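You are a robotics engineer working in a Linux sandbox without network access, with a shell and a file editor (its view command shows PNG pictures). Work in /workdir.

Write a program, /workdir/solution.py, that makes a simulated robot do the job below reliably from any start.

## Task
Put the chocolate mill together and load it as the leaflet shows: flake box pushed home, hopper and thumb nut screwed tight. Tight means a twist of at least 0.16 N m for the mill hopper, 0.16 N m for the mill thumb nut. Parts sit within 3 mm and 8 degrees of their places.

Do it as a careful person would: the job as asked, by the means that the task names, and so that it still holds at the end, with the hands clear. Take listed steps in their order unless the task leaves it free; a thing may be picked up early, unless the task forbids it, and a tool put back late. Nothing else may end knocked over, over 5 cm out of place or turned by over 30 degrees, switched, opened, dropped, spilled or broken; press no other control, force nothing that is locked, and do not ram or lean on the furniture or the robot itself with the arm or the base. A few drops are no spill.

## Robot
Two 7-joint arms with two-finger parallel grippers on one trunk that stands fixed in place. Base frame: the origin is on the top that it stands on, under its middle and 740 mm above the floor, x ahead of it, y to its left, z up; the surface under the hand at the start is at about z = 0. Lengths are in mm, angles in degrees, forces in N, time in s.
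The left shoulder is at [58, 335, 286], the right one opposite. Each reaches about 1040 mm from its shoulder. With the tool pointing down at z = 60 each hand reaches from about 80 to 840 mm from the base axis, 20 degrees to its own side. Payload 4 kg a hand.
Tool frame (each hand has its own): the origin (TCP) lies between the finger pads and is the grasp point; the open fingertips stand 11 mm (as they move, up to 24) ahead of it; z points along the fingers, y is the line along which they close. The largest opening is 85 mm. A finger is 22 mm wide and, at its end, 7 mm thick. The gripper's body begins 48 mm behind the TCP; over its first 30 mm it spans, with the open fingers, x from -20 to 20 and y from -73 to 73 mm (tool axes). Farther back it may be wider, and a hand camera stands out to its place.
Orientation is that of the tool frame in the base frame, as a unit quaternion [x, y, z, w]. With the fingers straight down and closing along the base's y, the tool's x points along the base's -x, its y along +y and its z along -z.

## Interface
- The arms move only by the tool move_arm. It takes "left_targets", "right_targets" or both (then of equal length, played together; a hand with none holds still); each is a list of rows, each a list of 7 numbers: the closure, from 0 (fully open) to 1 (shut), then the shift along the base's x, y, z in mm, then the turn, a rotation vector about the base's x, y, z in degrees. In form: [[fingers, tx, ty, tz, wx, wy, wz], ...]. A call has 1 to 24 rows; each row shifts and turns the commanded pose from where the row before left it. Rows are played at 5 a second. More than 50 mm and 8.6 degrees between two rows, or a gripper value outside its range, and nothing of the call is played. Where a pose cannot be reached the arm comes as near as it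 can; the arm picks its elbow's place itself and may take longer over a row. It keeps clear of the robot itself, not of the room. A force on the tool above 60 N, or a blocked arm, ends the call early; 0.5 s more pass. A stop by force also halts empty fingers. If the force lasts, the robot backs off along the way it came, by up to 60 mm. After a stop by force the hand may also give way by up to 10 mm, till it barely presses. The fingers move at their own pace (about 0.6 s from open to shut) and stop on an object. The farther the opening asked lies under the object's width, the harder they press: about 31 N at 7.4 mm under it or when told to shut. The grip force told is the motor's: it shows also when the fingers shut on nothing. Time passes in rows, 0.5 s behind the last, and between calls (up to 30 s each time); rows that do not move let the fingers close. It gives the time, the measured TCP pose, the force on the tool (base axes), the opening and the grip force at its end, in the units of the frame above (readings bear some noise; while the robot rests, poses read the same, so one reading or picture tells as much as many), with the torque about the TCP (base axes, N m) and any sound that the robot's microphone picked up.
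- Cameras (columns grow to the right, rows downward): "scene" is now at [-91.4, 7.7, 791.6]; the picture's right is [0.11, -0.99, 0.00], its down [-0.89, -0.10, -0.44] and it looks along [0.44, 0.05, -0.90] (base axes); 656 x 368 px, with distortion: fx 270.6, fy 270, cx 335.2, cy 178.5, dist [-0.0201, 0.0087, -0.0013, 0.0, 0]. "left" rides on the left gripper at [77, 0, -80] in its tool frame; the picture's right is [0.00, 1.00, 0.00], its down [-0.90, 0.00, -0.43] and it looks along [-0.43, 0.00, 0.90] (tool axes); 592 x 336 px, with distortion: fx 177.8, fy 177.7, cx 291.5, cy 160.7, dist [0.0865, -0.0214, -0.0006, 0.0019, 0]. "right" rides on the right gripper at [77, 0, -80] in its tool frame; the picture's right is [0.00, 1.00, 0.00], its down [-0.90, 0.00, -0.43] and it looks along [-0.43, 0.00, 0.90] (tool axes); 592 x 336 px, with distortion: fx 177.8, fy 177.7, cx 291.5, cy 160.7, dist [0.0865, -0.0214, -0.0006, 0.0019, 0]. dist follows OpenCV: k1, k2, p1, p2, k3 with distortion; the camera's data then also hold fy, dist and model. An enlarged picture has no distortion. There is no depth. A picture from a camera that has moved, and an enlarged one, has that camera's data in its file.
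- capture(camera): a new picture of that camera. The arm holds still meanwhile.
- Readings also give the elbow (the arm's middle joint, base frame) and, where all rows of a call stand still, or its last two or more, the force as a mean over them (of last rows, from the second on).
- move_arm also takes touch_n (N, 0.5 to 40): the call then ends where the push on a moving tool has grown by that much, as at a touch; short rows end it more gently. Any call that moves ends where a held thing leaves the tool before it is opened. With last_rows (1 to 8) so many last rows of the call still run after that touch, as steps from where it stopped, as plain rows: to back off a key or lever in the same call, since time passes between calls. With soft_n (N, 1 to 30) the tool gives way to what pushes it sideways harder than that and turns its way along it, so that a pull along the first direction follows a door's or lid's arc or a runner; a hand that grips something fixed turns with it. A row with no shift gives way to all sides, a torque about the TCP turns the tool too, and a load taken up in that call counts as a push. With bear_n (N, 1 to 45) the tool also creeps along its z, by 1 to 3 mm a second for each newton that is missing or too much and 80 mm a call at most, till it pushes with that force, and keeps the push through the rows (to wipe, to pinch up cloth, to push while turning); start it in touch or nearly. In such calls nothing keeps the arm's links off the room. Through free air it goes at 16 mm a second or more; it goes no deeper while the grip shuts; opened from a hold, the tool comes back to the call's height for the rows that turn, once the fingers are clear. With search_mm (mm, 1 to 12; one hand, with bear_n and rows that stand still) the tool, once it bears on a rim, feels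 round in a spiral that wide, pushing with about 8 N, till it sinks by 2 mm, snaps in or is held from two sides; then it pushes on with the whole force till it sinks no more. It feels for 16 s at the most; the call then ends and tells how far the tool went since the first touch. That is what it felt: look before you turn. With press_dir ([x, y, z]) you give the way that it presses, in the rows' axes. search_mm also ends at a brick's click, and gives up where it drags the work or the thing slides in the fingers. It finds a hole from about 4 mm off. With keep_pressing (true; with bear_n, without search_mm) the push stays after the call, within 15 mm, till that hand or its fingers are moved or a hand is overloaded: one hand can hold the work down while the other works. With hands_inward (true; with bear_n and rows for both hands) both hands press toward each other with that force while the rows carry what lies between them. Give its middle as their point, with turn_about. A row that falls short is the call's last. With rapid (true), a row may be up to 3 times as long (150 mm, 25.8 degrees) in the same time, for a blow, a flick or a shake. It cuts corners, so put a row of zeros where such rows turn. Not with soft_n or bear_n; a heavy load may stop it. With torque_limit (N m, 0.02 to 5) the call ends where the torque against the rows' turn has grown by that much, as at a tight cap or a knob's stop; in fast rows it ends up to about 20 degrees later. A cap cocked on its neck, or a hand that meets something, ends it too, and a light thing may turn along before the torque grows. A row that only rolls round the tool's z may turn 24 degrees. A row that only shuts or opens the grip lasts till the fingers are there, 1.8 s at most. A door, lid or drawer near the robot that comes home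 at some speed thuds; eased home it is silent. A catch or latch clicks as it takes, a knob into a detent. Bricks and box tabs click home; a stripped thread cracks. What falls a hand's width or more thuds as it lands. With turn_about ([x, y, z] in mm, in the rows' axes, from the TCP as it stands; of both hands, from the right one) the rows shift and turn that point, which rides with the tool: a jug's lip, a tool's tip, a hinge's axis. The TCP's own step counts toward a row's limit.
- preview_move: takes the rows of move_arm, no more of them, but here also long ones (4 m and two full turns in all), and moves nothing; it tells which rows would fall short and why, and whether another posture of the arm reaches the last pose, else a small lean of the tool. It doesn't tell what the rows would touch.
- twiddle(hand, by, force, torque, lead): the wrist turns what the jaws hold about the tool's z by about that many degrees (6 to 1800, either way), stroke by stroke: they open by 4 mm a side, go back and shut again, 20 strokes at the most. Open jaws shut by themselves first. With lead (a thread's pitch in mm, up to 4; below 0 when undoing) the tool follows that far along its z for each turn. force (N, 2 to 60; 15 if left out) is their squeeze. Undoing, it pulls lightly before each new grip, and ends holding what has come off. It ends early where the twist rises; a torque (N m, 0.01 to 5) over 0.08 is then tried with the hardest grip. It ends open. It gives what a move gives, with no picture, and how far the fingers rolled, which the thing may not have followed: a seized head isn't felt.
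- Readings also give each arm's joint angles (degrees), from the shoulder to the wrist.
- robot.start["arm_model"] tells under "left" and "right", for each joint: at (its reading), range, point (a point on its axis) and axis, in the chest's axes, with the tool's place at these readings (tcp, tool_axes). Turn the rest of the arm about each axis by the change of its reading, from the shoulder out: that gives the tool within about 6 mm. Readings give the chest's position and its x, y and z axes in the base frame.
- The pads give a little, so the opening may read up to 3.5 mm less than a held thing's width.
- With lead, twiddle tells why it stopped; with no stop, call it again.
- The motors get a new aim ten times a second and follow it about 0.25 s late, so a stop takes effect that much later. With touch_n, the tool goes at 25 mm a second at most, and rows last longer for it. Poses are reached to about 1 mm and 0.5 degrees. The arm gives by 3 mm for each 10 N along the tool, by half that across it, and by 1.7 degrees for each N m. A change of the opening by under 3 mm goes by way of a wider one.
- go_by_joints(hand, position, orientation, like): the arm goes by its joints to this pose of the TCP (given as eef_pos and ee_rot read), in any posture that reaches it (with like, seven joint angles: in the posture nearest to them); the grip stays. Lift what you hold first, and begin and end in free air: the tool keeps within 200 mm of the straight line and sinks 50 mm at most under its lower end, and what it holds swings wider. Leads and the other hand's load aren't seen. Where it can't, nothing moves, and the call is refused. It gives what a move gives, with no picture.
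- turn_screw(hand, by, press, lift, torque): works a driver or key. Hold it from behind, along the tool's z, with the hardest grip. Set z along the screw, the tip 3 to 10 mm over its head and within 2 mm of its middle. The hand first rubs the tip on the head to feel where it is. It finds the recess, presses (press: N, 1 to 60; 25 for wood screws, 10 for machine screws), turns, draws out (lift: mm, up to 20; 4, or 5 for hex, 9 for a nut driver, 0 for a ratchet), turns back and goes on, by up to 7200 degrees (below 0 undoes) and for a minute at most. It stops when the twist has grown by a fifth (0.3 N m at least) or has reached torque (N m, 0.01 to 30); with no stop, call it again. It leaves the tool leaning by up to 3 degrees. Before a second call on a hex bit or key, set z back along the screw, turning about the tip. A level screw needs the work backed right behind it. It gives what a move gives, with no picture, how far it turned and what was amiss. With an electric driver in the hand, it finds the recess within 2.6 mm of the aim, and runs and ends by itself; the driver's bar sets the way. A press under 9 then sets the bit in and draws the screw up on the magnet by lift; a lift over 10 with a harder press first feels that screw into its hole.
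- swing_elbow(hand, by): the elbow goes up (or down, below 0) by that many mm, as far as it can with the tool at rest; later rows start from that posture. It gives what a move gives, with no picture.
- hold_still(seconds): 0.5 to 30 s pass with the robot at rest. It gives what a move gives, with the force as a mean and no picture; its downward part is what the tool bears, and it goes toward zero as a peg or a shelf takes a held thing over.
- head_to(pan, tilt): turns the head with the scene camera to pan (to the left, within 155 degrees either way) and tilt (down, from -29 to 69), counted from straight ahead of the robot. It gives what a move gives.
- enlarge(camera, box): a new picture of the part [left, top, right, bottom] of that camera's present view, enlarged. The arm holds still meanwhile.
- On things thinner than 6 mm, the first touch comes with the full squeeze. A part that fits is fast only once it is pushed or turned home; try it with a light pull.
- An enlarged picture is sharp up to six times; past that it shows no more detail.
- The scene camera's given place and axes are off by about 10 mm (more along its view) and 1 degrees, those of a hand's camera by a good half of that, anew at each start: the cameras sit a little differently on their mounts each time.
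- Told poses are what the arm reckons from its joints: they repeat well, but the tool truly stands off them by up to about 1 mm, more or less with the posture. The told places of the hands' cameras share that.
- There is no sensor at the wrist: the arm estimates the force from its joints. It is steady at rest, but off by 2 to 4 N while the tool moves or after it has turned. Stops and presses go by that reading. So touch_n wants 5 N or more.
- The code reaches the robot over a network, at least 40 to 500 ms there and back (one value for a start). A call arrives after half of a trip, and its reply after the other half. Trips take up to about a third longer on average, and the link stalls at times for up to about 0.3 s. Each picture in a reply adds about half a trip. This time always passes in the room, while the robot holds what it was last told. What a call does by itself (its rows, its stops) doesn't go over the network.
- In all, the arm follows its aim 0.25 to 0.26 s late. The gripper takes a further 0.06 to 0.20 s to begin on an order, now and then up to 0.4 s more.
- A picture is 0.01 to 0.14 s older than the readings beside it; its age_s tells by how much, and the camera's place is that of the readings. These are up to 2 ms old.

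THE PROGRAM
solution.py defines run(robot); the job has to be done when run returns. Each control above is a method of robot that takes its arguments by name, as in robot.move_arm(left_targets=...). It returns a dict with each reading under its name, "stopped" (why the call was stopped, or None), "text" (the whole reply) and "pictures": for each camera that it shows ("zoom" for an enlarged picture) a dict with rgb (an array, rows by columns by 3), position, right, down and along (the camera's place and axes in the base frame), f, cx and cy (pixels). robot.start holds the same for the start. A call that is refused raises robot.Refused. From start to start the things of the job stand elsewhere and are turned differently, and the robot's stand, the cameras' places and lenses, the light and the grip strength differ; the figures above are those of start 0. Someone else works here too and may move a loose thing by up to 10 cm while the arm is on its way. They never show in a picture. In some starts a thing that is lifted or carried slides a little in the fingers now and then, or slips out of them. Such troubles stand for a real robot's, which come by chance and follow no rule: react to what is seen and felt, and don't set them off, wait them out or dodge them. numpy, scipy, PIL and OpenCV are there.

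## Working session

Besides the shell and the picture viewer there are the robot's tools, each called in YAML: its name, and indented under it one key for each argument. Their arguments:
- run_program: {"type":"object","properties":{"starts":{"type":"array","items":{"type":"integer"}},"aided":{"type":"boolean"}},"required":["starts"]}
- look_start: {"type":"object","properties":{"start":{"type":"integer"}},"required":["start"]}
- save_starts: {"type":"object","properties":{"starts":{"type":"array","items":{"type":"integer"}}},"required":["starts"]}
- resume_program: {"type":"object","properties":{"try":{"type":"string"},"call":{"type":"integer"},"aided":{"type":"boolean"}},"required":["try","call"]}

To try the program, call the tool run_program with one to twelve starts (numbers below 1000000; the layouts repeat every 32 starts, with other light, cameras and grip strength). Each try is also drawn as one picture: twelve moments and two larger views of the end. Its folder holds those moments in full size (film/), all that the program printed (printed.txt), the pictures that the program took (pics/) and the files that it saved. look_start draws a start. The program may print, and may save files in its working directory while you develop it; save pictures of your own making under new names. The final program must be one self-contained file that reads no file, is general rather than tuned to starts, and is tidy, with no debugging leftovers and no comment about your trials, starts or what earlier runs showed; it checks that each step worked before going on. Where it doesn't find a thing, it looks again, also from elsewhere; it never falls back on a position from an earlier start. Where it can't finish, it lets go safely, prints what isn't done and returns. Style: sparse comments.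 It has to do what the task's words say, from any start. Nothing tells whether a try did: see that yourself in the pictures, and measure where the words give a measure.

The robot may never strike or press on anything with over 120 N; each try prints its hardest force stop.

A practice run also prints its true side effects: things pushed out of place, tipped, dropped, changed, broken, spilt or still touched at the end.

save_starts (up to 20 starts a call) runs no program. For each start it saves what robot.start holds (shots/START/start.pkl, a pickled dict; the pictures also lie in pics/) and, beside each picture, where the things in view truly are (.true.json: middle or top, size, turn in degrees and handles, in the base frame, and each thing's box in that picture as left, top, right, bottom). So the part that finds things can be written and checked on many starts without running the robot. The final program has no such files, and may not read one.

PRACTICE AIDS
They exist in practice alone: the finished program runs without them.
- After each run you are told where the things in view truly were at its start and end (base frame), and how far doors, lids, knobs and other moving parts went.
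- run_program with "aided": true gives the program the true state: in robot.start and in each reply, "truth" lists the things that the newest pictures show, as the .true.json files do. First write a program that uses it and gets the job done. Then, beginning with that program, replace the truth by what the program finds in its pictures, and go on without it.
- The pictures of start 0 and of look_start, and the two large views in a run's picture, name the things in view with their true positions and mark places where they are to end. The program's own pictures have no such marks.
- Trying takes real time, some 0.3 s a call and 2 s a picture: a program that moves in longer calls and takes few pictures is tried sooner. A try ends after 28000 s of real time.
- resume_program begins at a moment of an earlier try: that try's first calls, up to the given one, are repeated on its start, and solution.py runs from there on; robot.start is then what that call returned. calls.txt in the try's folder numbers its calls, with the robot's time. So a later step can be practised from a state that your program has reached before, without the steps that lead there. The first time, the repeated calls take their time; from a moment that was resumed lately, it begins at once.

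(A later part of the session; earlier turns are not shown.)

```bash
cd /workdir && cat src/a_geom.py src/b_shapes.py src/c_parts.py
```

```text
"""Puts the chocolate mill together in the leaflet's order.

Parts are found by matching their edges in the pictures. Lengths are in mm and
angles in degrees; a pose is a 4 x 4 matrix.
"""
import contextlib
import copy
import functools
import itertools

import cv2
import numpy as np
from scipy import ndimage
from scipy.optimize import least_squares
from scipy.spatial.distance import cdist
from scipy.spatial.transform import Rotation

X, Y, Z = np.eye(3)


# ---------------------------------------------------------------- geometry

def pose(position=(0, 0, 0), rotation=None):
    result = np.eye(4)
    result[:3, 3] = position
    if rotation is not None:
        result[:3, :3] = rotation
    return result


def shift(x, y, z):
    return pose((x, y, z))


def turn(vector):
    return pose(rotation=cv2.Rodrigues(np.radians(np.asarray(vector, float)))[0])


def turn_vector(frame):
    return Rotation.from_matrix(frame[:3, :3]).as_rotvec(degrees=True)


def inverse(frame):
    return pose(-frame[:3, :3].T @ frame[:3, 3], frame[:3, :3].T)


def apply(frame, points):
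    return np.asarray(points, float) @ frame[:3, :3].T + frame[:3, 3]


def nudged(frame, step, vector=(0, 0, 0)):
    """The frame shifted, and turned about its own origin, in the parent's axes."""
    return pose(frame[:3, 3] + step, turn(vector)[:3, :3] @ frame[:3, :3])


def difference(start, end):
    """The shift and the turn that lead from one pose to another."""
    return np.r_[end[:3, 3] - start[:3, 3], turn_vector(end @ inverse(start))]


def close(first, second, distance, angle):
    change = difference(first, second)
    return length(change[:3]) < distance and length(change[3:]) < angle


def length(vector):
    return np.linalg.norm(vector, axis=-1)


def unit(vector):
    return vector / np.maximum(length(vector), 1e-9)[..., None]


def heading(vector):
    return float(np.degrees(np.arctan2(vector[1], vector[0])))


def angle_between(a, b):
    return float(np.degrees(np.arccos(np.clip(unit(a) @ unit(b), -1, 1))))


def wrapped(angle, period=360):
    return (angle + period / 2) % period - period / 2


# ---------------------------------------------------------------- shapes

class Cone:
    """A cut cone about the z of its frame; rims tells which ends show an edge."""

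    def __init__(self, r0, r1, z0, z1, rims=(1, 1), frame=None, hole=False, paint=None, count=40):
        self.r, self.z, self.rims, self.hole, self.paint = (r0, r1), (z0, z1), rims, hole, paint
        self.frame = np.eye(4) if frame is None else frame
        self.back = inverse(self.frame)
        angles = np.arange(count) * 2 * np.pi / count
        self.ring = np.stack([np.cos(angles), np.sin(angles), 0 * angles], 1)
        self.slope = (r1 - r0) / (z1 - z0)
        self.steps = max(1, round((z1 - z0) / 3))

    def depth(self, points):
        x, y, z = np.moveaxis(apply(self.back, points), -1, 0)
        side = np.hypot(x, y) - self.r[0] - self.slope * (z - self.z[0])
        ends = np.maximum(self.z[0] - z, z - self.z[1])
        return np.maximum(side, ends - 0.6 * self.hole)

    def line(self, outward):
        low, high = (outward * r + Z * z for r, z in zip(self.r, self.z))
        return segment(low, high, self.steps)

    def edges(self, eye):
        found = [(self.ring * r + Z * z, np.cross(Z, self.ring))
                 for r, z, shown in zip(self.r, self.z, self.rims) if shown]
        x, y, z = apply(self.back, eye)
        graze = (self.r[0] + self.slope * (z - self.z[0])) / max(np.hypot(x, y), 1e-6)
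        if abs(graze) < 1 and not self.hole:
            for angle in np.arctan2(y, x) + np.array([-1, 1]) * np.arccos(graze):
                found.append(self.line(X * np.cos(angle) + Y * np.sin(angle)))
        return [(apply(self.frame, p), d @ self.frame[:3, :3].T) for p, d in found]

    def skin(self):
        ring = self.ring[::2]
        found = [self.line(outward)[0] for outward in ring]
        found += [ring * r * k + Z * z for r, z in zip(self.r, self.z) for k in (0.6, 0.75, 0.92, 1)]
        return apply(self.frame, np.concatenate(found))


class Prism:
    """A convex outline, given anticlockwise, drawn out along z."""

    def __init__(self, outline, z0, z1, rims=(1, 1), hole=False, paint=None, spacing=3.0, posts=True):
        self.corners = np.c_[np.array(outline, float), np.zeros(len(outline))]
        self.z, self.rims, self.hole, self.paint, self.posts = (z0, z1), rims, hole, paint, posts
        self.sides = np.roll(self.corners, -1, 0) - self.corners
        self.normals = unit(np.cross(self.sides, Z))
        self.offsets = (self.normals * self.corners).sum(1)
        self.steps = [max(1, round(size / spacing)) for size in (*length(self.sides), z1 - z0)]

    def depth(self, points):
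        side = (points @ self.normals.T - self.offsets).max(-1)
        ends = np.maximum(self.z[0] - points[..., 2], points[..., 2] - self.z[1])
        return np.maximum(side, ends - 0.6 * self.hole)

    def edges(self, eye):
        found = [segment(corner + Z * z, corner + side + Z * z, steps)
                 for z, shown in zip(self.z, self.rims) if shown
                 for corner, side, steps in zip(self.corners, self.sides, self.steps)]
        facing = self.normals @ eye > self.offsets
        for corner, outline in zip(self.corners, facing != np.roll(facing, 1)):
            if outline and self.posts and not self.hole:
                found.append(segment(corner + Z * self.z[0], corner + Z * self.z[1], self.steps[-1]))
        return found

    def skin(self):
        ring = np.concatenate([self.corners] + [segment(c, c + s, (n + 1) // 2)[0]
                                                for c, s, n in zip(self.corners, self.sides, self.steps)])
        middle = self.corners.mean(0)
        found = [ring + Z * z for z in np.linspace(*self.z, self.steps[-1] // 2 + 2)]
        found += [middle + (ring - middle) * k + Z * z for z in self.z for k in (0.3, 0.6, 0.8, 0.92)]
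        return np.concatenate(found)


def segment(start, end, steps):
    share = (np.arange(steps)[:, None] + 0.7) / (steps + 0.4)
    return start + share * (end - start), np.tile(unit(end - start), (steps, 1))


def block(x0, x1, y0, y1, z0, z1, **options):
    return Prism([(x0, y0), (x1, y0), (x1, y1), (x0, y1)], z0, z1, **options)


class Shape:
    """Solids and holes; a hole is cut from all that is listed before it. Edges are soft over so many mm."""

    def __init__(self, *pieces, soft=0.25):
        self.pieces, self.soft = pieces, soft
        skins = [piece.skin() for piece in pieces]
        paints = np.concatenate([[piece.paint or ""] * len(skin) for piece, skin in zip(pieces, skins)])
        skin = np.concatenate(skins)
        outside = np.abs(self.depth(skin)) < 0.2
        self.skin, self.paints = skin[outside], paints[outside]
        self.low, self.high = self.skin.min(0), self.skin.max(0)
        self.middle = (self.low + self.high) / 2
        self.radius = float(length(self.skin - self.middle).max())

    def depth(self, points):
        """About the distance from the surface; below zero inside."""
        result = np.full(points.shape[:-1], 1e3)
        for piece in self.pieces:
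            own = piece.depth(points)
            result = np.maximum(result, -own) if piece.hole else np.minimum(result, own)
        return result

    def shows(self, points, eye):
        reach = np.r_[0.7, 1.5, 2.5, np.linspace(4, 1.6 * self.radius, 16)]
        rays = points[:, None] + unit(eye - points)[:, None] * reach[:, None]
        return self.depth(rays).min(1) > -0.15

    def hides(self, points, eye):
        """Whether it stands between the eye and these points of something else."""
        toward = unit(eye - points)
        nearest = ((self.middle - points) * toward).sum(-1, keepdims=True)
        reach = np.maximum(nearest + np.linspace(-1, 1, 28) * self.radius, 3)
        return self.depth(points[..., None, :] + toward[..., None, :] * reach[..., None]).min(-1) < 0.7

    def edges(self, eye, stride=1):
        """Points and directions of the edges that show from the eye."""
        found = [edge for piece in self.pieces for edge in piece.edges(eye)]
        points, directions = (np.concatenate(column)[::stride] for column in zip(*found))
        keep = (np.abs(self.depth(points)) < 0.25) & self.shows(points, eye)
        return points[keep], directions[keep]


# ---------------------------------------------------------------- the things

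DOWN = turn(X * 180)
MOUNT = shift(77, 0, -80) @ turn(Y * -25.47) @ turn(Z * 90)
PALM = 48

# Heights and depths in the base's own frame: z is the spindle, the drawer opens to -y.
DECK, HOUSING_FRONT, HOUSING_TOP, HOPPER_RIM, SPINDLE_TIP = 16, -47, 70, 112, 153
BOX_HALF, BOX_KNOB_END, BOX_KNOB_HEIGHT, CRANK_THROW = 39, -61, 19.3, 61.3


def fingertip(width):
    """How far the fingertips stand ahead of the TCP at that opening."""
    return float(np.sqrt(57.15 ** 2 - (width / 2 - 4.9) ** 2)) - 32.5


@functools.cache
def hand_model(width):
    """The hand's shape at an opening of whole mm, and points all over it."""
    half, tip, knuckles = width / 2, fingertip(width), 65 + width / 10
    pieces = [block(-20, 20, -45, 45, -78, -PALM, spacing=5), block(-14, 14, -knuckles, knuckles, -95, -55, spacing=5),
              block(-38, 38, -40, 40, -142, -78, spacing=8), block(57, 108, -22, 22, -120, -69, spacing=5),
              block(-78, 44, -46, 46, -190, -140, spacing=8)]
    for reach, inner, outer, back, front in ((11, 0, 7.5, 38, 0), (8, 0, 15, 45, 16), (19.5, 0, 16, 60, 37),
                                             (14, 8, 33, 62, 43)):
        pieces += [block(-reach, reach, *sorted((side * (half + inner), side * (half + outer))),
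                         tip - back, tip - front, spacing=3.5) for side in (-1, 1)]
    for side in (-1, 1):
        pieces.append(block(-19.5, 19.5, *sorted((side * (6 + 0.45 * half), side * (48 + 0.6 * half))),
                            -55, tip - 60, spacing=5))
    shape = Shape(*pieces)
    cells = np.round(shape.skin / np.where(shape.skin[:, 2:] > -20, 3, 8))
    return shape, shape.skin[np.unique(cells, axis=0, return_index=True)[1]]


class Grip:
    """A way to hold a part: the tool's pose in the part's frame, and the opening."""

    def __init__(self, width, point, spin, pitch, reach, roll=0, drawback=0):
        self.width, self.drawback = width, drawback + abs(pitch) / 15 - reach / 10
        self.frame = (pose(point) @ turn(Z * spin) @ DOWN @ turn(X * roll) @ turn(Y * pitch)
                      @ shift(0, 0, reach - fingertip(width)))

    def suits(self, shape):
        """Whether the hand comes in and shuts without meeting the rest of the part."""
        states = ((self.width + 2.5, 0), (self.width + 13, 0), (self.width + 13, 12), (self.width + 13, 25))
        return all(shape.depth(apply(self.frame, hand_model(round(width))[1] - Z * back)).min() > 0.5
                   for width, back in states)


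def top_grips(width, point, lowest, spins, pitches=(0,)):
    """Grips from above that leave the part bare below the given height."""
    return [Grip(width, point, spin, pitch,
                 (point[2] - lowest - 11 * abs(np.sin(np.radians(pitch)))) / np.cos(np.radians(pitch)))
            for pitch in pitches for spin in spins]


def side_grips(width, point, spins, reaches):
    """Grips from all round, to stand a part up or bring it within reach."""
    return [Grip(width, point, spin, pitch, reach)
            for pitch in range(-150, 151, 15) for spin in spins for reach in reaches]


class Thing:
    """A thing on the table; frame is its pose, once it has been found.

    It looks the same again after a turn by period (0: round), may also lie on its rests, and is let go
    slack mm before its seat because the hand can't follow it further.
    """

    def __init__(self, name, shape, paint, period=360, seat=None, rests=(), grips=(), spare_grips=(),
                 slack=0, thread=0, lead=0):
        self.name, self.shape, self.paint, self.period = name, shape, paint, period
        self.seat, self.rests, self.grips, self.spare_grips = seat, rests, grips, spare_grips
        self.slack, self.thread, self.lead = slack, thread, lead
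        self.frame, self.last_seen, self.fitted = None, None, False

    @property
    def middle(self):
        return apply(self.frame, self.shape.middle)

    @property
    def is_loose(self):
        return self.seat is not None and not self.fitted

    @property
    def foot(self):
        return apply(self.frame, self.shape.skin)[:, 2].min()

    def lose(self):
        self.frame, self.last_seen = None, self.middle


def make_base():
    return Thing("base", Shape(
        block(-47, 47, -47, 47, 61.5, 69, rims=(0, 1), posts=False, spacing=4, paint="brown"),
        Cone(28.7, 28.7, 61.5, 69, hole=True),
        block(-47, 47, -47, 47, 54, 61.5, rims=(1, 0), posts=False, spacing=4, paint="brown"),
        Cone(21.9, 21.9, 54, 61.5, rims=(0, 1), hole=True),
        block(-44, -30, -44, 44, 14.5, 54, rims=(1, 0), spacing=5),
        block(30, 44, -44, 44, 14.5, 54, rims=(1, 0), spacing=5),
        block(-31, 31, 36, 44, 14.5, 54, rims=(1, 0), posts=False, spacing=5),
        block(-65, 65, -105, 60, 0, 14.5, spacing=5, paint="green"),
        block(-22, 22, -4, 4, 56, 60.5, rims=(0, 1), posts=False),
        Cone(4, 4, 60.5, 150, rims=(0, 0)),
        Cone(3, 3, 150, SPINDLE_TIP, rims=(0, 1), count=16)), "green")


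def make_parts():
    """The parts in the leaflet's order, each with its seat on the base."""
    round_spins = range(0, 360, 15)
    lying, flipped = turn(X * 90), turn(X * 180)
    pull, knob = shift(0, -BOX_HALF, BOX_KNOB_HEIGHT) @ lying, shift(CRANK_THROW, 0, 0)
    box = Thing("flake box", Shape(
        block(-28.2, 28.2, -38.4, 38.4, 0, 35, paint="beech"),
        block(-24.1, 24.1, -35.3, 35.3, 4, 35, rims=(0, 1), hole=True),
        Cone(4.8, 4.8, 0, 10.8, (0, 0), pull),
        Cone(8.7, 8.7, 10.8, 18.6, (1, 0), pull, paint="brass", count=20),
        Cone(8.7, 6, 18.6, 21.9, (0, 1), pull, paint="brass", count=20), soft=0.8),
        "brass", 360, shift(0, -3.5, DECK), (turn(Y * 90), turn(Y * -90), turn(X * -90), flipped),
        top_grips(57, (0, -24, 25), 14, [-90], (0, -10, -20, 10)) + top_grips(57, (0, -24, 25), 12, [90], (30, 40))
        + [Grip(17.4, (0, -54, BOX_KNOB_HEIGHT), spin, pitch, 7, roll, 6)
           for spin in (-90, 90) for pitch in (0, 12, -12) for roll in range(-60, 61, 15)],
        [g for y in (-20, 0, 20) for g in side_grips(57, (0, y, 22), (-90, 90), [8])], 45)
    disc = Thing("grating disc", Shape(
        Cone(26.8, 26.8, 0, 2, rims=(0, 1), paint="steel", count=56),
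        Cone(8.9, 8.9, 2, 17.4, paint="steel", count=24),
        Cone(4.55, 4.55, 0, 17.4, hole=True, count=16)),
        "steel", 0, shift(0, 0, 62), (turn(X * 138), flipped),
        top_grips(17.8, (0, 0, 14), 8, round_spins),
        side_grips(17.8, (0, 0, 12), round_spins, [4]) + side_grips(54, (0, 0, 1), round_spins, [6]), 14)
    hopper = Thing("hopper", Shape(
        Cone(29.45, 29.45, 10.3, 47.5, paint="brass"),
        Cone(27.5, 27.5, 0.4, 10.3, rims=(1, 0), paint="brass"),
        Cone(23.95, 23.95, 0.4, 47.5, hole=True), soft=0.4),
        "brass", 0, shift(0, 0, 64.5), (lying, flipped),
        top_grips(59, (0, 0, 41), 33, round_spins),
        side_grips(59, (0, 0, 32), round_spins, (12, 5)), thread=5.5, lead=2.5)
    wheel = Thing("chocolate wheel", Shape(
        Cone(22.6, 22.6, 1.4, 25.35, paint="cream"),
        Cone(21.2, 22.6, 0, 1.4, rims=(0, 0)),
        Cone(10.4, 10.4, 0, 1.4, rims=(0, 0), hole=True),
        Cone(10.4, 10.4, 1.4, 25.35, hole=True, count=28)),
        "cream", 0, shift(0, 0, 64), (lying,),
        top_grips(45.2, (0, 0, 23), 17, round_spins),
        side_grips(45.2, (0, 0, 17), round_spins, (9, 4)), 33)
    plate = Thing("press plate", Shape(
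        Cone(22.75, 22.75, 0.2, 4.35, paint="black"),
        Cone(12, 12, 4.35, 39.5, rims=(0, 1), paint="black", count=24),
        block(-7.15, 7.15, -7.15, 7.15, 39.5, 50.75, spacing=2, paint="black"),
        Cone(4.45, 4.45, 0, 50.75, hole=True, count=16)),
        "black", 90, shift(0, 0, 90.4), (turn(X * 107),),
        top_grips(14.4, (0, 0, 46), 40.5, range(0, 360, 90)),
        side_grips(24, (0, 0, 27), round_spins, (10, 5)))
    crank = Thing("crank", Shape(
        Prism([(-12.9, -12.9), (12.6, -12.9), (65, -7.5), (68, -3), (68, 3), (65, 7.5), (12.6, 12.9), (-12.9, 12.9)],
              0.2, 11.8, paint="steel"),
        block(-7.8, 7.8, -7.8, 7.8, 0.2, 11.8, hole=True, spacing=2),
        Cone(4.8, 4.8, 11.8, 20.5, (0, 0), knob),
        Cone(9.6, 11, 20.5, 35.3, (1, 0), knob, paint="brown", count=24),
        Cone(11, 7, 35.3, 43, (0, 1), knob, paint="brown", count=20)),
        "brown", 360, shift(0, 0, 131), (turn(X * 86), turn(X * -86), turn(Y * 155)),
        top_grips(26, (3, 0, 7), 2.5, (0, 180)),
        side_grips(22, (CRANK_THROW, 0, 30), round_spins, (8, 5))
        + side_grips(26, (3, 0, 6), (0, 180), [4]))
    nut = Thing("thumb nut", Shape(
        Cone(15, 15, 4.2, 15.15, paint="brass"),
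        Cone(10, 10, 0, 4.2, rims=(0, 0)),
        Cone(4.35, 4.35, 0, 15.15, rims=(0, 1), hole=True, count=20)),
        "brass", 0, shift(0, 0, 143.3), (lying, flipped),
        top_grips(30, (0, 0, 11), 5, round_spins),
        side_grips(30, (0, 0, 11), round_spins, (4, 1)), thread=8, lead=1.25)
    return box, disc, hopper, wheel, plate, crank, nut


TABLE_WIDTH, TABLE_DEPTH, COUNTER_HEIGHT, COUNTER_FREE = 1200, 830, 180, 140
BOARD = Shape(block(-100, 100, -100, 100, 0, 8, spacing=8))
LEAFLET = Shape(block(-210, 210, 0, 297, -40, 0, rims=(0, 1), posts=False, spacing=12))
LEAFLET_LEAN = turn(Z * -90) @ turn(X * 63)
TRUNK = Shape(Cone(52, 52, 0, 60), block(-60, 72, -28, 28, 0, 140, spacing=30),
              block(-160, 30, -35, 35, 0, 850, spacing=90))
```

```bash
cd /workdir && cat src/d_view.py src/e_find.py
```

```text
# ---------------------------------------------------------------- pictures

# The range of each paint's tones, counted from those of the table's wood.
PAINTS = {
    "wood": ((-1.2, -0.05, -0.07), (0.5, 0.05, 0.09)),
    "grey": ((-1.0, -0.26, -0.32), (0.7, -0.15, -0.19)),
    "steel": ((-0.6, -0.28, -0.34), (0.8, -0.11, -0.15)),
    "black": ((-1.8, -0.28, -0.36), (-0.5, -0.10, -0.16)),
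    "green": ((-1.2, -0.52, -0.28), (-0.1, -0.27, -0.12)),
    "brown": ((-1.1, 0.08, -0.17), (-0.25, 0.32, 0.0)),
    "brass": ((-1.2, 0.04, 0.24), (0.3, 0.36, 0.75)),
    "beech": ((-1.0, 0.04, 0.03), (0.3, 0.18, 0.18)),
    "cream": ((-0.3, -0.20, -0.14), (0.7, -0.06, 0.03)),
}
PAINT_SLACK = np.float32([0.12, 0.025, 0.03])


class View:
    """A picture as tones (brightness and two colour ratios, all logarithmic), with its camera."""

    def __init__(self, picture, frame=None, wood=(0, 0, 0), hidden=None):
        self.rgb = np.asarray(picture["rgb"])
        self.f, self.centre = float(picture["f"]), np.array([picture["cx"], picture["cy"]], float)
        self.bend = np.array(picture.get("dist", (0, 0))[:2], float)
        self.frame = camera_frame(picture) if frame is None else frame
        self.wood, self.hidden = np.float32(wood), hidden
        self.size = np.array(self.rgb.shape[1::-1])
        red, green, blue = cv2.split(np.log(cv2.GaussianBlur(self.rgb.astype(np.float32), (0, 0), 0.7) + 14))
        self.tones = cv2.merge([(red + green + blue) / 3, 2 * (red - green), 1.5 * (green - blue)]) - self.wood

    def grain(self):
        """The contrast that plain surfaces show."""
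        smooth = cv2.blur(self.tones, (1, 4))
        return float(np.percentile(length(smooth[::2, 2::2] - smooth[::2, :-2:2]), 40))

    def around(self, point, radius, scale):
        """The part of the picture round a point, at so many pixels for one mm at most."""
        middle, half = self.project(point), 1.2 * radius * self.scale(point)
        low = np.clip(middle - half, 0, self.size - 16).astype(int)
        high = np.clip(middle + half, low + 16, self.size).astype(int)
        zoom = min(1.0, max(scale / self.scale(point), 12 / (high - low).min()))
        rgb = cv2.resize(self.rgb[low[1]:high[1], low[0]:high[0]], None, fx=zoom, fy=zoom,
                         interpolation=cv2.INTER_AREA)
        cx, cy = (self.centre - low + 0.5) * zoom - 0.5
        return View(dict(rgb=rgb, f=self.f * zoom, cx=cx, cy=cy, dist=self.bend), self.frame, self.wood, self.hidden)

    def past(self, things):
        """The same picture, leaving out what these things hide."""
        posed = [(thing.shape, inverse(thing.frame)) for thing in things]
        view = copy.copy(self)
        view.hidden = lambda points, eye: np.any(
            [self.hidden(points, eye)] + [shape.hides(apply(back, points), apply(back, eye)) for shape, back in posed], 0)
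        return view

    def ray(self, pixel):
        bent = (np.asarray(pixel, float) - self.centre) / self.f
        flat = bent
        for _ in range(4):
            flat = bent / (1 + self.bend[0] * (flat @ flat) + self.bend[1] * (flat @ flat) ** 2)
        return self.frame[:3, :3] @ np.r_[flat, 1]

    def point_at(self, pixel, height):
        ray = self.ray(pixel)
        return self.frame[:3, 3] + ray * (height - self.frame[2, 3]) / min(ray[2], -0.05)

    def project(self, points):
        local = apply(inverse(self.frame), points)
        flat = local[..., :2] / np.maximum(local[..., 2:], 1)
        if self.bend.any():
            square = np.minimum((flat ** 2).sum(-1, keepdims=True), 3.5)
            flat = flat * (1 + self.bend[0] * square + self.bend[1] * square ** 2)
        return flat * self.f + self.centre

    def covers(self, points, margin=3):
        pixels = self.project(points)
        inside = ((pixels > margin) & (pixels < self.size - 1 - margin)).all(-1)
        return inside if self.hidden is None else inside & ~self.hidden(points, self.frame[:3, 3])

    def scale(self, point):
        """Pixels for one mm at that point."""
        return self.f / max((point - self.frame[:3, 3]) @ self.frame[:3, 2], 20)

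    def sample(self, pixels, image=None):
        image = self.tones if image is None else image
        flat = pixels.reshape(len(pixels), -1, 2).astype(np.float32)
        values = cv2.remap(image, flat, None, cv2.INTER_LINEAR, borderMode=cv2.BORDER_REPLICATE)
        return values.reshape(pixels.shape[:-1] + image.shape[2:])


def likeness(tones, paint):
    low, high = np.float32(PAINTS[paint])
    beyond = np.maximum(np.maximum(low - tones, tones - high), 0) / PAINT_SLACK
    return np.exp(-0.5 * (beyond ** 2).sum(-1))


def wood_tone(picture, spots):
    """The tone of the wood among those spots of the table."""
    view = View(picture)
    tones = view.sample(view.project(spots[view.covers(spots)]))
    return np.median(tones[tones[:, 2] > np.percentile(tones[:, 2], [5, 85]).mean()], 0)


def camera_frame(picture):
    axes = np.stack([picture[name] for name in ("right", "down", "along")], 1)
    return pose(picture["position"], Rotation.from_matrix(axes).as_matrix())


class Trace:
    """How strong the picture's edges are across each edge of a posed shape."""

    def __init__(self, shape, frame, view, reach):
        points, directions = shape.edges(apply(inverse(frame), view.frame[:3, 3]))
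        points, directions = apply(frame, points), directions @ frame[:3, :3].T
        along = view.project(points + 0.1 * directions) - view.project(points)
        self.scale = view.scale(apply(frame, shape.middle))
        keep = view.covers(points) & (length(along) > 0.025 * self.scale)
        self.share = float(keep.mean())
        self.points, along = points[keep], unit(along[keep])
        if len(self.points) < 8:
            self.points = self.points[:0]
            return
        self.pixels = view.project(self.points)
        self.across = along[:, ::-1] * (1, -1)
        self.pull = np.stack([((view.project(self.points + 0.1 * axis) - self.pixels) * self.across).sum(1)
                              for axis in (X, Y, Z)], 1) * 10 / self.scale
        stride = max(0.5, reach * self.scale / 14)
        count = int(max(reach * self.scale, 2.5) / stride) + 1
        gap = max(1, round(max(1.0, shape.soft * self.scale) / stride))
        offsets = np.arange(-count - gap, count + gap + 1) * stride
        spread = np.linspace(-1, 1, 5) * max(1.5, 1.1 * self.scale)
        grid = (self.pixels[:, None, None] + self.across[:, None, None] * offsets[:, None, None]
                + along[:, None, None] * spread[:, None])
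        tones = view.sample(grid).mean(2)
        self.contrast = length(tones[:, 2 * gap:] - tones[:, :-2 * gap])
        self.offsets = offsets[gap:-gap] / self.scale
        floor = max(0.02, 2.2 * view.grain)
        self.weight = (self.contrast ** 2 / (self.contrast ** 2 + floor ** 2)) ** 2 * np.sqrt(
            self.contrast / np.maximum(self.contrast.max(1, keepdims=True), 1e-6))
        peak = ndimage.maximum_filter1d(self.contrast, 2 * gap + 1, axis=1)
        self.weight *= (self.contrast / np.maximum(peak, 1e-6)) ** 4

    def match(self, moved, blur):
        """Where the nearest strong edge lies for each point, and how sure that is."""
        blur = max(blur, 0.7 / self.scale)
        weight = self.weight * np.exp(-0.5 * ((self.offsets - moved[:, None]) / blur) ** 2)
        return weight @ self.offsets / (weight.sum(1) + 1e-9), weight.max(1)


def fit(shape, frame, view, blurs, give, home=None):
    """Moves a posed shape onto the picture's edges.

    give tells how far it may stray from home: mm along, then degrees about, the base frame's axes.
    """
    home = frame if home is None else home
    stiff = np.diag(1 / np.array(give, float) ** 2)
    for blur in blurs:
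        trace = Trace(shape, frame, view, 3 * blur)
        if not len(trace.points):
            break
        slopes = np.c_[trace.pull, np.radians(np.cross(trace.points - frame[:3, 3], trace.pull))]
        strayed, step = difference(home, frame), np.zeros(6)
        for _ in range(6):
            aim, sure = trace.match(slopes @ step, blur)
            weighted = slopes.T * sure / (8 * blur ** 2)
            step = np.linalg.solve(weighted @ slopes + stiff, weighted @ aim - stiff @ strayed)
        frame = nudged(frame, step[:3], step[3:])
    return frame


def reconcile(shape, sightings, mount):
    """The pose on the table and the camera's mount that agree best with all sightings, and the mm left over.

    A sighting is the tool's pose, the view, and the shape's pose in that view.
    """
    rays = []
    for tool, view, frame in sightings:
        points = Trace(shape, frame, view, 1).points
        rays.append((tool, apply(inverse(frame), points), apply(inverse(view.frame), points)))

    def unpack(values):
        return shift(*values[:2], 0) @ turn(Z * values[2]), nudged(mount, values[3:6], values[6:])

    def misses(values):
        placed, mounted = unpack(values)
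        return np.concatenate([np.cross(apply(inverse(tool @ mounted) @ placed, points), unit(seen))
                               for tool, points, seen in rays]).ravel()

    result = least_squares(misses, np.r_[frame[:2, 3], heading(frame[:3, 0]), np.zeros(6)])
    return *unpack(result.x), float(np.sqrt(3 * np.mean(result.fun ** 2)))


# ---------------------------------------------------------------- finding things

def edge_maps(view):
    """For eight directions, how clearly an edge runs across it at each pixel."""
    dx, dy = (cv2.Sobel(view.tones, cv2.CV_32F, *order, scale=0.25) for order in ((1, 0), (0, 1)))
    xx, xy, yy = (dx * dx).sum(-1), (dx * dy).sum(-1), (dy * dy).sum(-1)
    floor = max(0.04 ** 2, 6 * float(np.percentile(xx + yy, 30)))
    maps = []
    for angle in np.arange(8) * np.pi / 8:
        cos, sin = float(np.cos(angle)), float(np.sin(angle))
        power = cos * cos * xx + 2 * cos * sin * xy + sin * sin * yy
        clear = cv2.GaussianBlur(power / (power + floor) * (power / (xx + yy + 1e-9)) ** 3, (0, 0), 0.8)
        maps.append(clear - 0.5 * cv2.GaussianBlur(clear, (0, 0), 4))
    return maps


def turnings(thing):
    """The ways it may stand: upright, or leaning on an edge."""
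    spins = [turn(Z * spin) for spin in np.arange(0, thing.period or 1, 7.5 if thing.period == 360 else 22.5)]
    if thing.seat is None:
        return spins
    leans = ([turn(axis * 11) for axis in (X, -X, Y, -Y)] if thing.period == 360 else
             [turn(apply(turn(Z * way), X * lean)) for lean in (14, 29) for way in range(0, 360, 40)])
    return [spin @ lean for spin in spins for lean in [np.eye(4), *leans]]


def levelled(frame):
    """The frame with its z set upright."""
    return nudged(frame, 0, unit(np.cross(frame[:3, 2], Z)) * angle_between(frame[:3, 2], Z))


def grounded(frame):
    """The frame set flat on the table."""
    return shift(*frame[:2, 3], 0) @ turn(Z * heading(frame[:3, 0]))


def settle(shape, frame, view):
    """Slides a pose along the line of sight till it rests on the table or a board, and fits it there."""
    flat = angle_between(frame[:3, 2], Z) < 3.2
    for blur in (0.8, 0.5, 0.35):
        frame = levelled(frame) if flat else frame
        foot, sight = apply(frame, shape.skin)[:, 2].min(), apply(frame, shape.middle) - view.frame[:3, 3]
        if foot < BOARD.high[2] + 5:
            frame = nudged(frame, sight / sight[2] * (BOARD.high[2] * (foot > BOARD.middle[2]) - foot))
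        frame = fit(shape, frame, view, [blur], (5, 5, 0.03, *[0.01 if flat else 3] * 2, 5))
    return frame


def painted(shape, frame, eye):
    """Some of the points that show from the eye, for each paint."""
    found = {}
    for paint in sorted(set(shape.paints) - {""}):
        points = shape.skin[shape.paints == paint]
        points = points[::len(points) // 45 | 1]
        points = points[shape.shows(points, apply(inverse(frame), eye))]
        if len(points) > 3:
            found[paint] = apply(frame, points + 0.12 * (points.mean(0) - points))
    return found


def paint_match(shape, frame, view):
    shares = []
    for paint, points in painted(shape, frame, view.frame[:3, 3]).items():
        points = points[view.covers(points)]
        if len(points) > 3:
            shares.append(likeness(view.sample(view.project(points)), paint).mean())
    return float(np.mean(shares)) if shares else 0.0


class Sighting:
    """How well a picture bears out a posed shape: from 0 to 1 by its edges, and in all as quality."""

    def __init__(self, shape, frame, view):
        self.frame, self.edges, self.quality, self.merit = frame, 0.0, 0.0, -np.inf
        trace = Trace(shape, frame, view, 4)
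        if len(trace.points):
            apart = (trace.pixels[:, None] - trace.pixels) / trace.scale
            same_line = ((length(apart) < 5) & (np.abs((apart * trace.across).sum(-1)) < 1.2)
                         & (np.abs(trace.across @ trace.across.T) > 0.7))
            extent = 1 / same_line.sum(1)
            self.edges = float(np.average(trace.match(np.zeros(len(extent)), 0.6)[1], weights=extent))
            self.quality = self.edges * min(1, 0.2 + 1.6 * paint_match(shape, frame, view)) * min(1, trace.share / 0.6)
            # Of two poses that fit equally well, the one that explains more edges has more merit.
            self.merit = (self.quality - 0.4) * extent.sum()


def best_of(sightings):
    return max(sightings, key=lambda sighting: sighting.merit)


def search(thing, view, near, reach, turns, ground=4.0, keep=6):
    """The best sighting of the thing within reach of a point."""
    shape, eye = thing.shape, view.frame[:3, 3]
    small = view.around(near, reach + shape.radius, 34 / shape.radius)
    paints = sorted(set(shape.paints) - {""})
    span = int(reach * small.scale(near)) + 1
    maps = np.pad(np.array(edge_maps(small) + [likeness(small.tones, paint) for paint in paints], np.float32),
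                  ((0, 0), (2 * span, 2 * span), (2 * span, 2 * span)))
    windows = np.lib.stride_tricks.sliding_window_view(maps, (2 * span + 1,) * 2, axis=(1, 2))

    def tally(layers, pixels):
        column, row = np.clip(np.round(pixels).astype(int) + span, 0, small.size + 2 * span - 1).T
        return windows[layers, row, column].mean(0)

    guesses = []
    for turning in turns:
        centred = turning @ pose(-shape.middle)
        height = ground - apply(centred, shape.skin[::3])[:, 2].min()
        frame = pose(small.point_at(small.project(near), height)) @ centred
        points, directions = shape.edges(apply(inverse(frame), eye), 2)
        pixels = small.project(apply(frame, points))
        along = small.project(apply(frame, points + directions)) - pixels
        score = tally(np.round(np.arctan2(along[:, 0], -along[:, 1]) * 8 / np.pi).astype(int) % 8, pixels)
        for paint, spots in painted(shape, frame, eye).items():
            score = score + 0.25 / len(paints) * tally(8 + paints.index(paint), small.project(spots))
        row, column = np.unravel_index(score.argmax(), score.shape)
        middle = small.point_at(small.project(near) + (column - span, row - span), height)
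        guesses.append((score.max(), pose(middle) @ centred))
    guesses.sort(key=lambda guess: -guess[0])
    coarse = shape.radius / 22
    give = (30, 30, 8, *((8, 8, 10) if thing.seat is not None else (1, 1, 10)))
    fits = [fit(shape, frame, view, (coarse, coarse, 0.6 * coarse, 0.8, 0.5), give) for _, frame in guesses[:keep]]
    return best_of(Sighting(shape, frame, view) for frame in fits)


def hints(thing, view):
    """Pixels where the thing's paint gathers; steel also has to be dotted with holes."""
    scale = view.scale(view.point_at(view.size / 2, 0))
    size = min(12.0, thing.shape.radius / 3) if thing.period != 360 or thing.seat is None else 6.0
    clue = likeness(cv2.GaussianBlur(view.tones, (0, 0), 1.0), thing.paint)
    if thing.paint == "steel":
        kernel = cv2.getStructuringElement(cv2.MORPH_ELLIPSE, (2 * int(2 * scale + 1) + 1,) * 2)
        clue = clue * np.clip(cv2.morphologyEx(view.tones[..., 0], cv2.MORPH_BLACKHAT, kernel) * 12 - 0.3, 0.1, 4)
    clue = cv2.GaussianBlur(clue, (0, 0), max(1.0, size * scale))
    clue = clue + np.linspace(0, 1e-3, clue.size).reshape(clue.shape)  # breaks ties
    rows, columns = np.nonzero((clue == ndimage.maximum_filter(clue, int(40 * scale) | 1)) & (clue > 0.12))
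    order = np.argsort(-clue[rows, columns])
    return list(zip(columns[order], rows[order]))


class Plan:
    """The table from above: where wood shows, and where something grey."""

    CELL = 5.0

    def __init__(self, view):
        self.view = view
        xs, ys = np.arange(-150, 1100, self.CELL), np.arange(-1000, 1000, self.CELL)
        self.points = np.stack(np.meshgrid(xs, ys, [0.0], indexing="ij"), -1)[:, :, 0]
        seen = view.covers(self.points.reshape(-1, 3)).reshape(len(xs), len(ys))
        tones = view.sample(view.project(self.points))
        self.wood, self.grey = (np.float32(likeness(tones, paint) * seen) for paint in ("wood", "grey"))

    def walls(self):
        """The table's right, left and far edges, as outward normals and offsets."""
        wood = ndimage.binary_opening(cv2.blur(self.wood, (3, 3)) > 0.6, iterations=2)
        spots, offsets = self.points[wood & (self.points[..., 0] > 0)], np.arange(200, 1100, self.CELL)
        unlikely = (np.maximum(np.abs(offsets + offsets[:, None] - TABLE_WIDTH) - 30, 0) / 8) ** 2

        def ending(points, normal):
            counts = np.histogram(points @ normal, np.arange(180, 1160, self.CELL))[0]
            sums = np.convolve(counts, np.ones(4), "valid")
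            return (sums[:-9] - sums[5:-4] - 2 * sums[9:])[:len(offsets)]

        found = []
        for skew in np.arange(-60, 60, 0.5):
            ahead, left, _ = turn(Z * skew)[:3, :3].T
            sides = ending(spots, -left)[:, None] + ending(spots, left) - unlikely
            to_right, to_left = offsets[list(np.unravel_index(sides.argmax(), sides.shape))]
            far = ending(spots[(spots @ left < to_left) & (spots @ left > -to_right)], ahead)
            found.append((sides.max() + far.max(), [(-left, to_right), (left, to_left), (ahead, offsets[far.argmax()])]))
        return max(found, key=lambda entry: entry[0])[1]

    def find(self, patches, spins, allowed):
        """Where grey (weight above zero) and wooden patches fit best: the score and the pose."""
        half = int(np.abs([patch[:4] for patch in patches]).max() * 1.42 / self.CELL)
        steps = np.arange(-half, half + 1) * self.CELL
        grid = np.stack(np.meshgrid(steps, steps, [0.0], indexing="ij"), -1)[:, :, 0]
        best = (-1.0, None)
        for spin in spins:
            x, y, _ = np.moveaxis(apply(turn(Z * -spin), grid), -1, 0)
            masks = [(x > x0) & (x <= x1) & (y > y0) & (y <= y1) for x0, x1, y0, y1, _ in patches]
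            kernel = sum(mask * patch[4] / mask.sum() for mask, patch in zip(masks, patches))
            score = cv2.filter2D(self.grey - self.wood, -1, np.float32(kernel), borderType=cv2.BORDER_CONSTANT)
            cell = np.unravel_index(np.where(allowed, score, -1).argmax(), score.shape)
            if score[cell] > best[0]:
                best = (score[cell], pose(self.points[cell]) @ turn(Z * spin))
        return best

    def leaflet(self, skew, inside):
        patches = [(0, 70, -205, 205, 0.4), (-30, 0, -210, 210, -0.3),
                   (0, 50, 230, 270, -0.15), (0, 50, -270, -230, -0.15)]
        foot = self.find(patches, skew + np.arange(-20, 21, 2), inside > 100)[1]
        return fit(LEAFLET, foot @ LEAFLET_LEAN, self.view, (12, 8, 5, 3), (20, 20, 0.5, 0.2, 0.2, 3))

    def boards(self, allowed):
        patches = [(-100, 100, -100, 100, 0.6), (100, 120, -100, 100, -0.1), (-120, -100, -100, 100, -0.1),
                   (-100, 100, 100, 120, -0.1), (-100, 100, -120, -100, -0.1)]
        found = []
        while len(found) < 4:
            score, board = self.find(patches, range(0, 90, 3), allowed)
            if score < 0.33:
                break
            found.append(fit(BOARD, board, self.view, (6, 4, 2.5, 2), (10, 10, 0.5, 0.2, 0.2, 3)))
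            allowed = allowed & (length(self.points - board[:3, 3]) > 195)
        return found
```

```bash
cd /workdir && cat src/f_arm.py src/g_room.py
```

```text
# ---------------------------------------------------------------- arms

UPPER_ARM, FOREARM, WRIST_TO_TCP, LINK_RADIUS = 420.8, 314.4, 309.5, 48
TOUCH = 7
JOINT_LOW = np.array([-170, -120, -170, 15, -170, 10, -171])
JOINT_HIGH = np.array([170, 120, 170, 143, 170, 115, 171])
JOINT_SIGNS = {"left": np.array([-1, 1, 1, 1, 1, 1, 1]), "right": np.array([1, 1, -1, 1, -1, 1, -1])}


class Setback(Exception):
    """A step went wrong and may be tried again."""


class NoWay(Setback):
    """No clear way leads to a pose; nothing has moved."""


def chain(shoulder, angles):
    """The tool's pose, and each joint's place and axis."""
    frame, places, axes = pose(shoulder), [], []
    for axis, angle, link in zip((Z, Y, Z, Y, Z, Y, Z), angles, (0, 0, UPPER_ARM, 0, FOREARM, 0, WRIST_TO_TCP)):
        places.append(frame[:3, 3])
        axes.append(frame[:3, :3] @ axis)
        frame = frame @ turn(axis * angle) @ shift(0, 0, link)
    return frame * (-1, -1, 1, 1), np.array(places), np.array(axes)


def posture(shoulder, tool, swivel=0):
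    """Joint angles for a tool pose, the elbow swivelled so far from straight up."""
    wrist = apply(tool, -Z * WRIST_TO_TCP) - shoulder
    span, line = np.clip(length(wrist), 120, UPPER_ARM + FOREARM - 0.01), unit(wrist)
    up = apply(turn(line * swivel), unit(Z - line * line[2]))
    along = (UPPER_ARM ** 2 - FOREARM ** 2 + span ** 2) / (2 * span)
    upper = unit(line * along + up * np.sqrt(UPPER_ARM ** 2 - along ** 2))
    hinge = np.cross(up, line)
    rest = np.stack([np.cross(hinge, upper), hinge, upper], 1)
    first = min((ball_angles(rest, sign) for sign in (1, -1)), key=lambda angles: abs(angles[2]))
    bend = angle_between(upper, line * span - upper * UPPER_ARM)
    rest = (rest @ turn(Y * bend)[:3, :3]).T @ tool[:3, :3] * (-1, -1, 1)
    return np.r_[first, bend, ball_angles(rest, 1)]


def ball_angles(rotation, sign):
    """Turns about z, y and z that make up a rotation."""
    first, second = heading(sign * rotation[:, 2]), sign * angle_between(Z, rotation[:, 2])
    return first, second, heading((turn(Z * first) @ turn(Y * second))[:3, :3].T @ rotation[:, 0])


def within_range(angles):
    return bool(((angles > JOINT_LOW) & (angles < JOINT_HIGH)).all())


def follow(shoulder, angles, tool):
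    """The joints after a short step to that pose, with the least joint motion."""
    for _ in range(2):
        frame, places, axes = chain(shoulder, angles)
        slopes = np.c_[np.radians(np.cross(axes, frame[:3, 3] - places)), axes].T
        angles = angles + np.linalg.pinv(slopes) @ difference(frame, tool)
    return angles


def straight(start, end, step=45.0, angle=8.0):
    """Poses along the straight way, without the first."""
    change = difference(start, end)
    count = int(max(length(change[:3]) / step, length(change[3:]) / angle)) + 1
    return [nudged(start, change[:3] * k / count, change[3:] * k / count) for k in range(1, count + 1)]


def through(start, goals, step=45.0, angle=8.0):
    return [frame for a, b in zip([start, *goals], goals) for frame in straight(a, b, step, angle)]


class Arm:
    """One arm with its hand and camera; load is the part that it holds, at held in the tool's frame."""

    def __init__(self, robot, side, readings):
        self.robot, self.side, self.readings = robot, side, readings
        self.shoulder = np.r_[robot.start["arm_model"][side]["point"][0][:2], robot.start["chest position"][2]]
        self.mount, self.opening, self.load, self.held = MOUNT, 85.0, None, None
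        self.rest, self.wood = None, None

    def reading(self, name):
        return np.array(self.readings[f"{self.side}_{name}"], float)

    @property
    def tool(self):
        return pose(self.reading("eef_pos"), Rotation.from_quat(self.reading("ee_rot")).as_matrix())

    @property
    def angles(self):
        return self.reading("joint angles") * JOINT_SIGNS[self.side]

    @property
    def width(self):
        return float(self.reading("grip_width"))

    @property
    def twist(self):
        return float(self.reading("moment")[2])

    def call(self, control, **arguments):
        try:
            reply = getattr(self.robot, control)(**arguments)
        except self.robot.Refused as refusal:
            raise Setback(f"{control} was refused: {refusal}") from refusal
        self.readings.update(reply)
        if self.load:
            self.load.frame = self.tool @ self.held
            if self.width < 4 or "left the tool" in (reply["stopped"] or ""):
                self.load.lose()
                self.load, self.opening = None, 85.0
                raise Setback("it slipped out of the fingers")
        return reply

    def play(self, changes, **options):
        """Plays shifts and turns as rows; tells whether a touch that was asked for ended them."""
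        rows = [[float(np.clip(1 - self.opening / 85, 0, 1)), *map(float, change)] for change in changes]
        for first in range(0, len(rows), 24):
            stopped = self.call("move_arm", **{f"{self.side}_targets": rows[first:first + 24]}, **options)["stopped"]
            if stopped and not options:
                raise Setback(f"the {self.side} arm was stopped: {stopped}")
            if stopped:
                return True
        return False

    def trace(self, frames, **options):
        return self.play([difference(a, b) for a, b in zip([self.tool, *frames], frames)], **options)

    def go(self, goal, step, **options):
        return self.trace(straight(self.tool, goal, step), **options)

    def feel(self, goal, step=5.0):
        """Goes slowly and stops at a touch, if a second try bears it out; gives the mm still to go."""
        left = np.inf
        for _ in range(5):
            self.go(goal, step, touch_n=TOUCH)
            before, left = left, length(goal[:3, 3] - self.tool[:3, 3])
            if left < 2.5 or left > before - 2:
                break
        return left

    def home_in(self, goal):
        """Makes up for what the arm has fallen short of the goal."""
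        for _ in range(2):
            error = goal[:3, 3] - self.tool[:3, 3]
            if length(error * (1, 1, 0.5)) > 0.55:
                self.play([np.r_[0.7 * error, 0, 0, 0]])

    def set_opening(self, opening):
        self.opening = min(opening, 85.0)
        self.play([np.zeros(6)])

    def take_posture(self, angles):
        tool = self.tool
        self.call("go_by_joints", hand=self.side, position=tool[:3, 3].tolist(),
                  orientation=Rotation.from_matrix(tool[:3, :3]).as_quat().tolist(),
                  like=(angles * JOINT_SIGNS[self.side]).tolist())

    def links(self, angles):
        """Points along the middle of the arm, from its foot to the gripper."""
        tool, places, _ = chain(self.shoulder, angles)
        knots = [self.shoulder * (1, 1, 0), places[0], places[3], places[5], apply(tool, -Z * 160)]
        return np.concatenate([np.linspace(a, b, 10) for a, b in zip(knots, knots[1:])])

    def bulk(self, angles=None):
        """Middles of balls, as thick as the links, that cover the arm and its hand."""
        angles = self.angles if angles is None else angles
        hand = [(0, -35, -20), (0, 35, -20), (0, -35, -70), (0, 35, -70), (0, 0, -115), (70, 0, -95), (-40, 0, -165)]
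        return np.concatenate([self.links(angles), apply(chain(self.shoulder, angles)[0], hand)])


# ---------------------------------------------------------------- ways through the room

SWIVELS = (0, 15, -15, 30, -30, 45, -45)


class Room:
    """All that the arms have to keep clear of."""

    def __init__(self, arms, things):
        self.arms, self.things = arms, things
        self.walls, self.boards, self.leaflet = [], [], None
        self.elbow_play = 15

    def other(self, arm):
        return self.arms[arm is self.arms[0]]

    def besides(self, thing, reach=np.inf):
        """The other things whose place is known, within reach of this one."""
        return [other for other in self.things if other is not thing and other.frame is not None
                and (reach == np.inf or length(other.middle - thing.middle) < reach)]

    def place(self, thing, frame):
        """Notes a thing's pose; what is fitted to the base goes with it."""
        thing.frame, base = frame, self.things[0]
        for part in self.things:
            if part.fitted and base.frame is not None:
                part.frame = base.frame @ part.seat

    def on_table(self, points, margin=25):
        """Whether a loose part could lie there."""
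        sheet, (ahead, far) = apply(LEAFLET_LEAN @ inverse(self.leaflet), points), self.walls[2]
        behind = (sheet[..., 0] > -5) & (np.abs(sheet[..., 1]) < 215)
        inside = np.minimum(self.wall_gap(points), points @ ahead + TABLE_DEPTH - far)
        return (inside > margin) & (points[..., 0] > -90) & ~behind

    def table_spots(self, step, margin):
        spots = np.array([(x, y, 0.0) for x in np.arange(-40, 950, step) for y in np.arange(-900, 901, step)])
        return spots[self.on_table(spots, margin)]

    def wall_gap(self, points):
        gaps = [offset - points @ normal for normal, offset in self.walls]
        gaps[0] = gaps[0] + np.clip(points[..., 2] - COUNTER_HEIGHT, 0, COUNTER_FREE)
        return np.min(gaps, 0)

    def fixture_gap(self, points):
        gap = np.minimum(self.wall_gap(points), TRUNK.depth(points))
        if self.leaflet is not None:
            gap = np.minimum(gap, LEAFLET.depth(apply(inverse(self.leaflet), points)))
        return gap

    def ground(self, points, spare=0.0):
        """The height of the table or board under each point."""
        height = np.zeros(points.shape[:-1])
        for board in self.boards:
            over = np.abs(apply(inverse(board), points)[..., :2]).max(-1) < BOARD.high[0] + spare
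            height = np.where(over, BOARD.high[2], height)
        return height

    def thing_gap(self, points, ignore=()):
        gap = 40.0
        for thing in self.things:
            if thing.frame is not None and thing not in ignore:
                near = points[length(points - thing.middle) < thing.shape.radius + gap]
                if len(near):
                    gap = min(gap, thing.shape.depth(apply(inverse(thing.frame), near)).min())
        return gap

    def arm_is_clear(self, arm, angles, other_bulk):
        links = arm.links(angles)[12:]
        return (within_range(angles) and self.fixture_gap(links).min() > LINK_RADIUS + 22
                and cdist(links, other_bulk).min() > 2 * LINK_RADIUS + 20
                and cdist(links[-12:], arm.links(angles)[:12]).min() > 2 * LINK_RADIUS + 10)

    def hand_gap(self, tool, width, load=None, ignore=()):
        """The room that the hand and its load have, less what fixtures need to spare."""
        points = hand_model(round(width))[1]
        points = apply(tool, points if load is None else np.concatenate([points, load]))
        if (points[:, 2] - self.ground(points, 2.5)).min() < 1.2:
            return -1.0
        sparse = points[::5]
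        low = sparse[sparse[:, 2] < 340, :2]
        columns = min(length(low - arm.shoulder[:2]).min(initial=1e3) for arm in self.arms) - LINK_RADIUS
        return min(self.fixture_gap(sparse).min() - 12, columns - 12, self.thing_gap(points, ignore))

    def reaches(self, arm, tools):
        """Whether the arm can take all these poses while the other one rests."""
        other = self.other(arm)
        bulk = other.bulk(other.rest)
        return any(all(self.arm_is_clear(arm, posture(arm.shoulder, tool, swivel), bulk) for tool in tools)
                   for swivel in SWIVELS if abs(swivel) <= self.elbow_play)

    @staticmethod
    def sweep(arm, start, goal, style):
        """Poses on a way that turns the joints evenly; the style tells when the wrist rolls."""
        first, last = posture(arm.shoulder, start), posture(arm.shoulder, goal)
        first[6] = arm.angles[6] + wrapped(first[6] - arm.angles[6])
        halt = (None, first, last, (first + last) / 2, arm.rest)[style]
        knots = [first, last] if halt is None else [first, np.r_[halt[:6], first[6]], np.r_[halt[:6], last[6]], last]
        dense = np.concatenate([np.linspace(a, b, 16) for a, b in zip(knots, knots[1:])])
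        frames = [chain(arm.shoulder, angles)[0] for angles in dense]
        steps = np.array([difference(a, b) for a, b in zip(frames, frames[1:])])
        rows = np.r_[0, np.cumsum(np.maximum(length(steps[:, :3]) / 46, length(steps[:, 3:]) / 8) + 1e-6)]
        marks = np.linspace(0, rows[-1], int(rows[-1]) + 2)[1:-1]
        frames = [chain(arm.shoulder, [np.interp(mark, rows, joint) for joint in dense.T])[0] for mark in marks]
        return through(start, [*frames, goal], 49.5, 8.5)

    def ways(self, arm, goal):
        """Ways to the goal on which the hand and its load stay clear, the plainest and lowest first."""
        start, width = arm.tool, arm.width if arm.load else max(arm.width, arm.opening)
        load = apply(arm.held, arm.load.shape.skin[::5]) if arm.load else None

        def gap(tool):
            return self.hand_gap(tool, width, load, [arm.load])

        needs = [min(14, gap(end) - 2) for end in (start, goal)]
        lowest = min(start[2, 3], goal[2, 3])
        heights = [lowest] + [height for height in (130, 180, 230, 280, 340, 400) if height > lowest + 15]
        for style, height in itertools.product(range(5), heights):
            high_start, high_goal = (nudged(end, Z * max(0, height - end[2, 3])) for end in (start, goal))
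            way = straight(start, high_start) if height > start[2, 3] else []
            way += self.sweep(arm, high_start, high_goal, style)
            way += straight(high_goal, goal, 35) if height > goal[2, 3] else []
            if all(gap(frame) > min(14, *(need + 0.15 * length(frame[:2, 3] - end[:2, 3])
                                          for need, end in zip(needs, (start, goal))))
                   for frame in through(start, way, 17, 5)):
                yield way

    def arm_follows(self, arm, angles, way):
        bulk = self.other(arm).bulk()
        cramped = not self.arm_is_clear(arm, angles, bulk)
        for count, frame in enumerate(way):
            angles = follow(arm.shoulder, angles, frame)
            clear = self.arm_is_clear(arm, angles, bulk) and close(chain(arm.shoulder, angles)[0], frame, 4, 2)
            cramped = cramped and not clear and count < 3
            if not clear and not cramped:
                return False
        return True

    def route(self, arm, goal, onward=()):
        """A way to the goal, and the posture to take first if the present one won't do."""
        beyond, bulk = through(goal, onward), self.other(arm).bulk()
        others = [angles for angles in (posture(arm.shoulder, arm.tool, swivel) for swivel in SWIVELS)
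                  if abs(angles[6] - arm.angles[6]) < 90 and self.arm_is_clear(arm, angles, bulk)]
        for way in self.ways(arm, goal):
            for angles in (None, *others):
                if self.arm_follows(arm, arm.angles if angles is None else angles, way + beyond):
                    return way, angles
        raise NoWay(f"the {arm.side} arm finds no clear way")

    def travel(self, arm, goal, onward=()):
        """Takes the hand to the goal, in a posture that suits the onward poses too."""
        way, angles = self.route(arm, goal, onward)
        if angles is not None:
            arm.take_posture(angles)
            way = through(arm.tool, way, 49.5, 8.5)
        arm.trace(way)
        if not close(arm.tool, goal, 6, 3):
            raise Setback(f"the {arm.side} hand fell short of its goal")

    def resting_posture(self, arm):
        """Joints that hold the hand high, out to its own side as far as the walls allow."""
        def cost(angles):
            gap = self.fixture_gap(arm.bulk(angles)[20:]).min()
            return abs(angles[0] - 35 * np.sign(arm.shoulder[1])) + max(0, LINK_RADIUS + 60 - gap)
        return min((np.array([way, -8, 0, 48, 0, 104, 0.0]) for way in range(-45, 46, 5)), key=cost)

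    def park(self, arm):
        rest = chain(arm.shoulder, arm.rest)[0]
        if not close(arm.tool, rest, 8, 4):
            self.travel(arm, rest)
```

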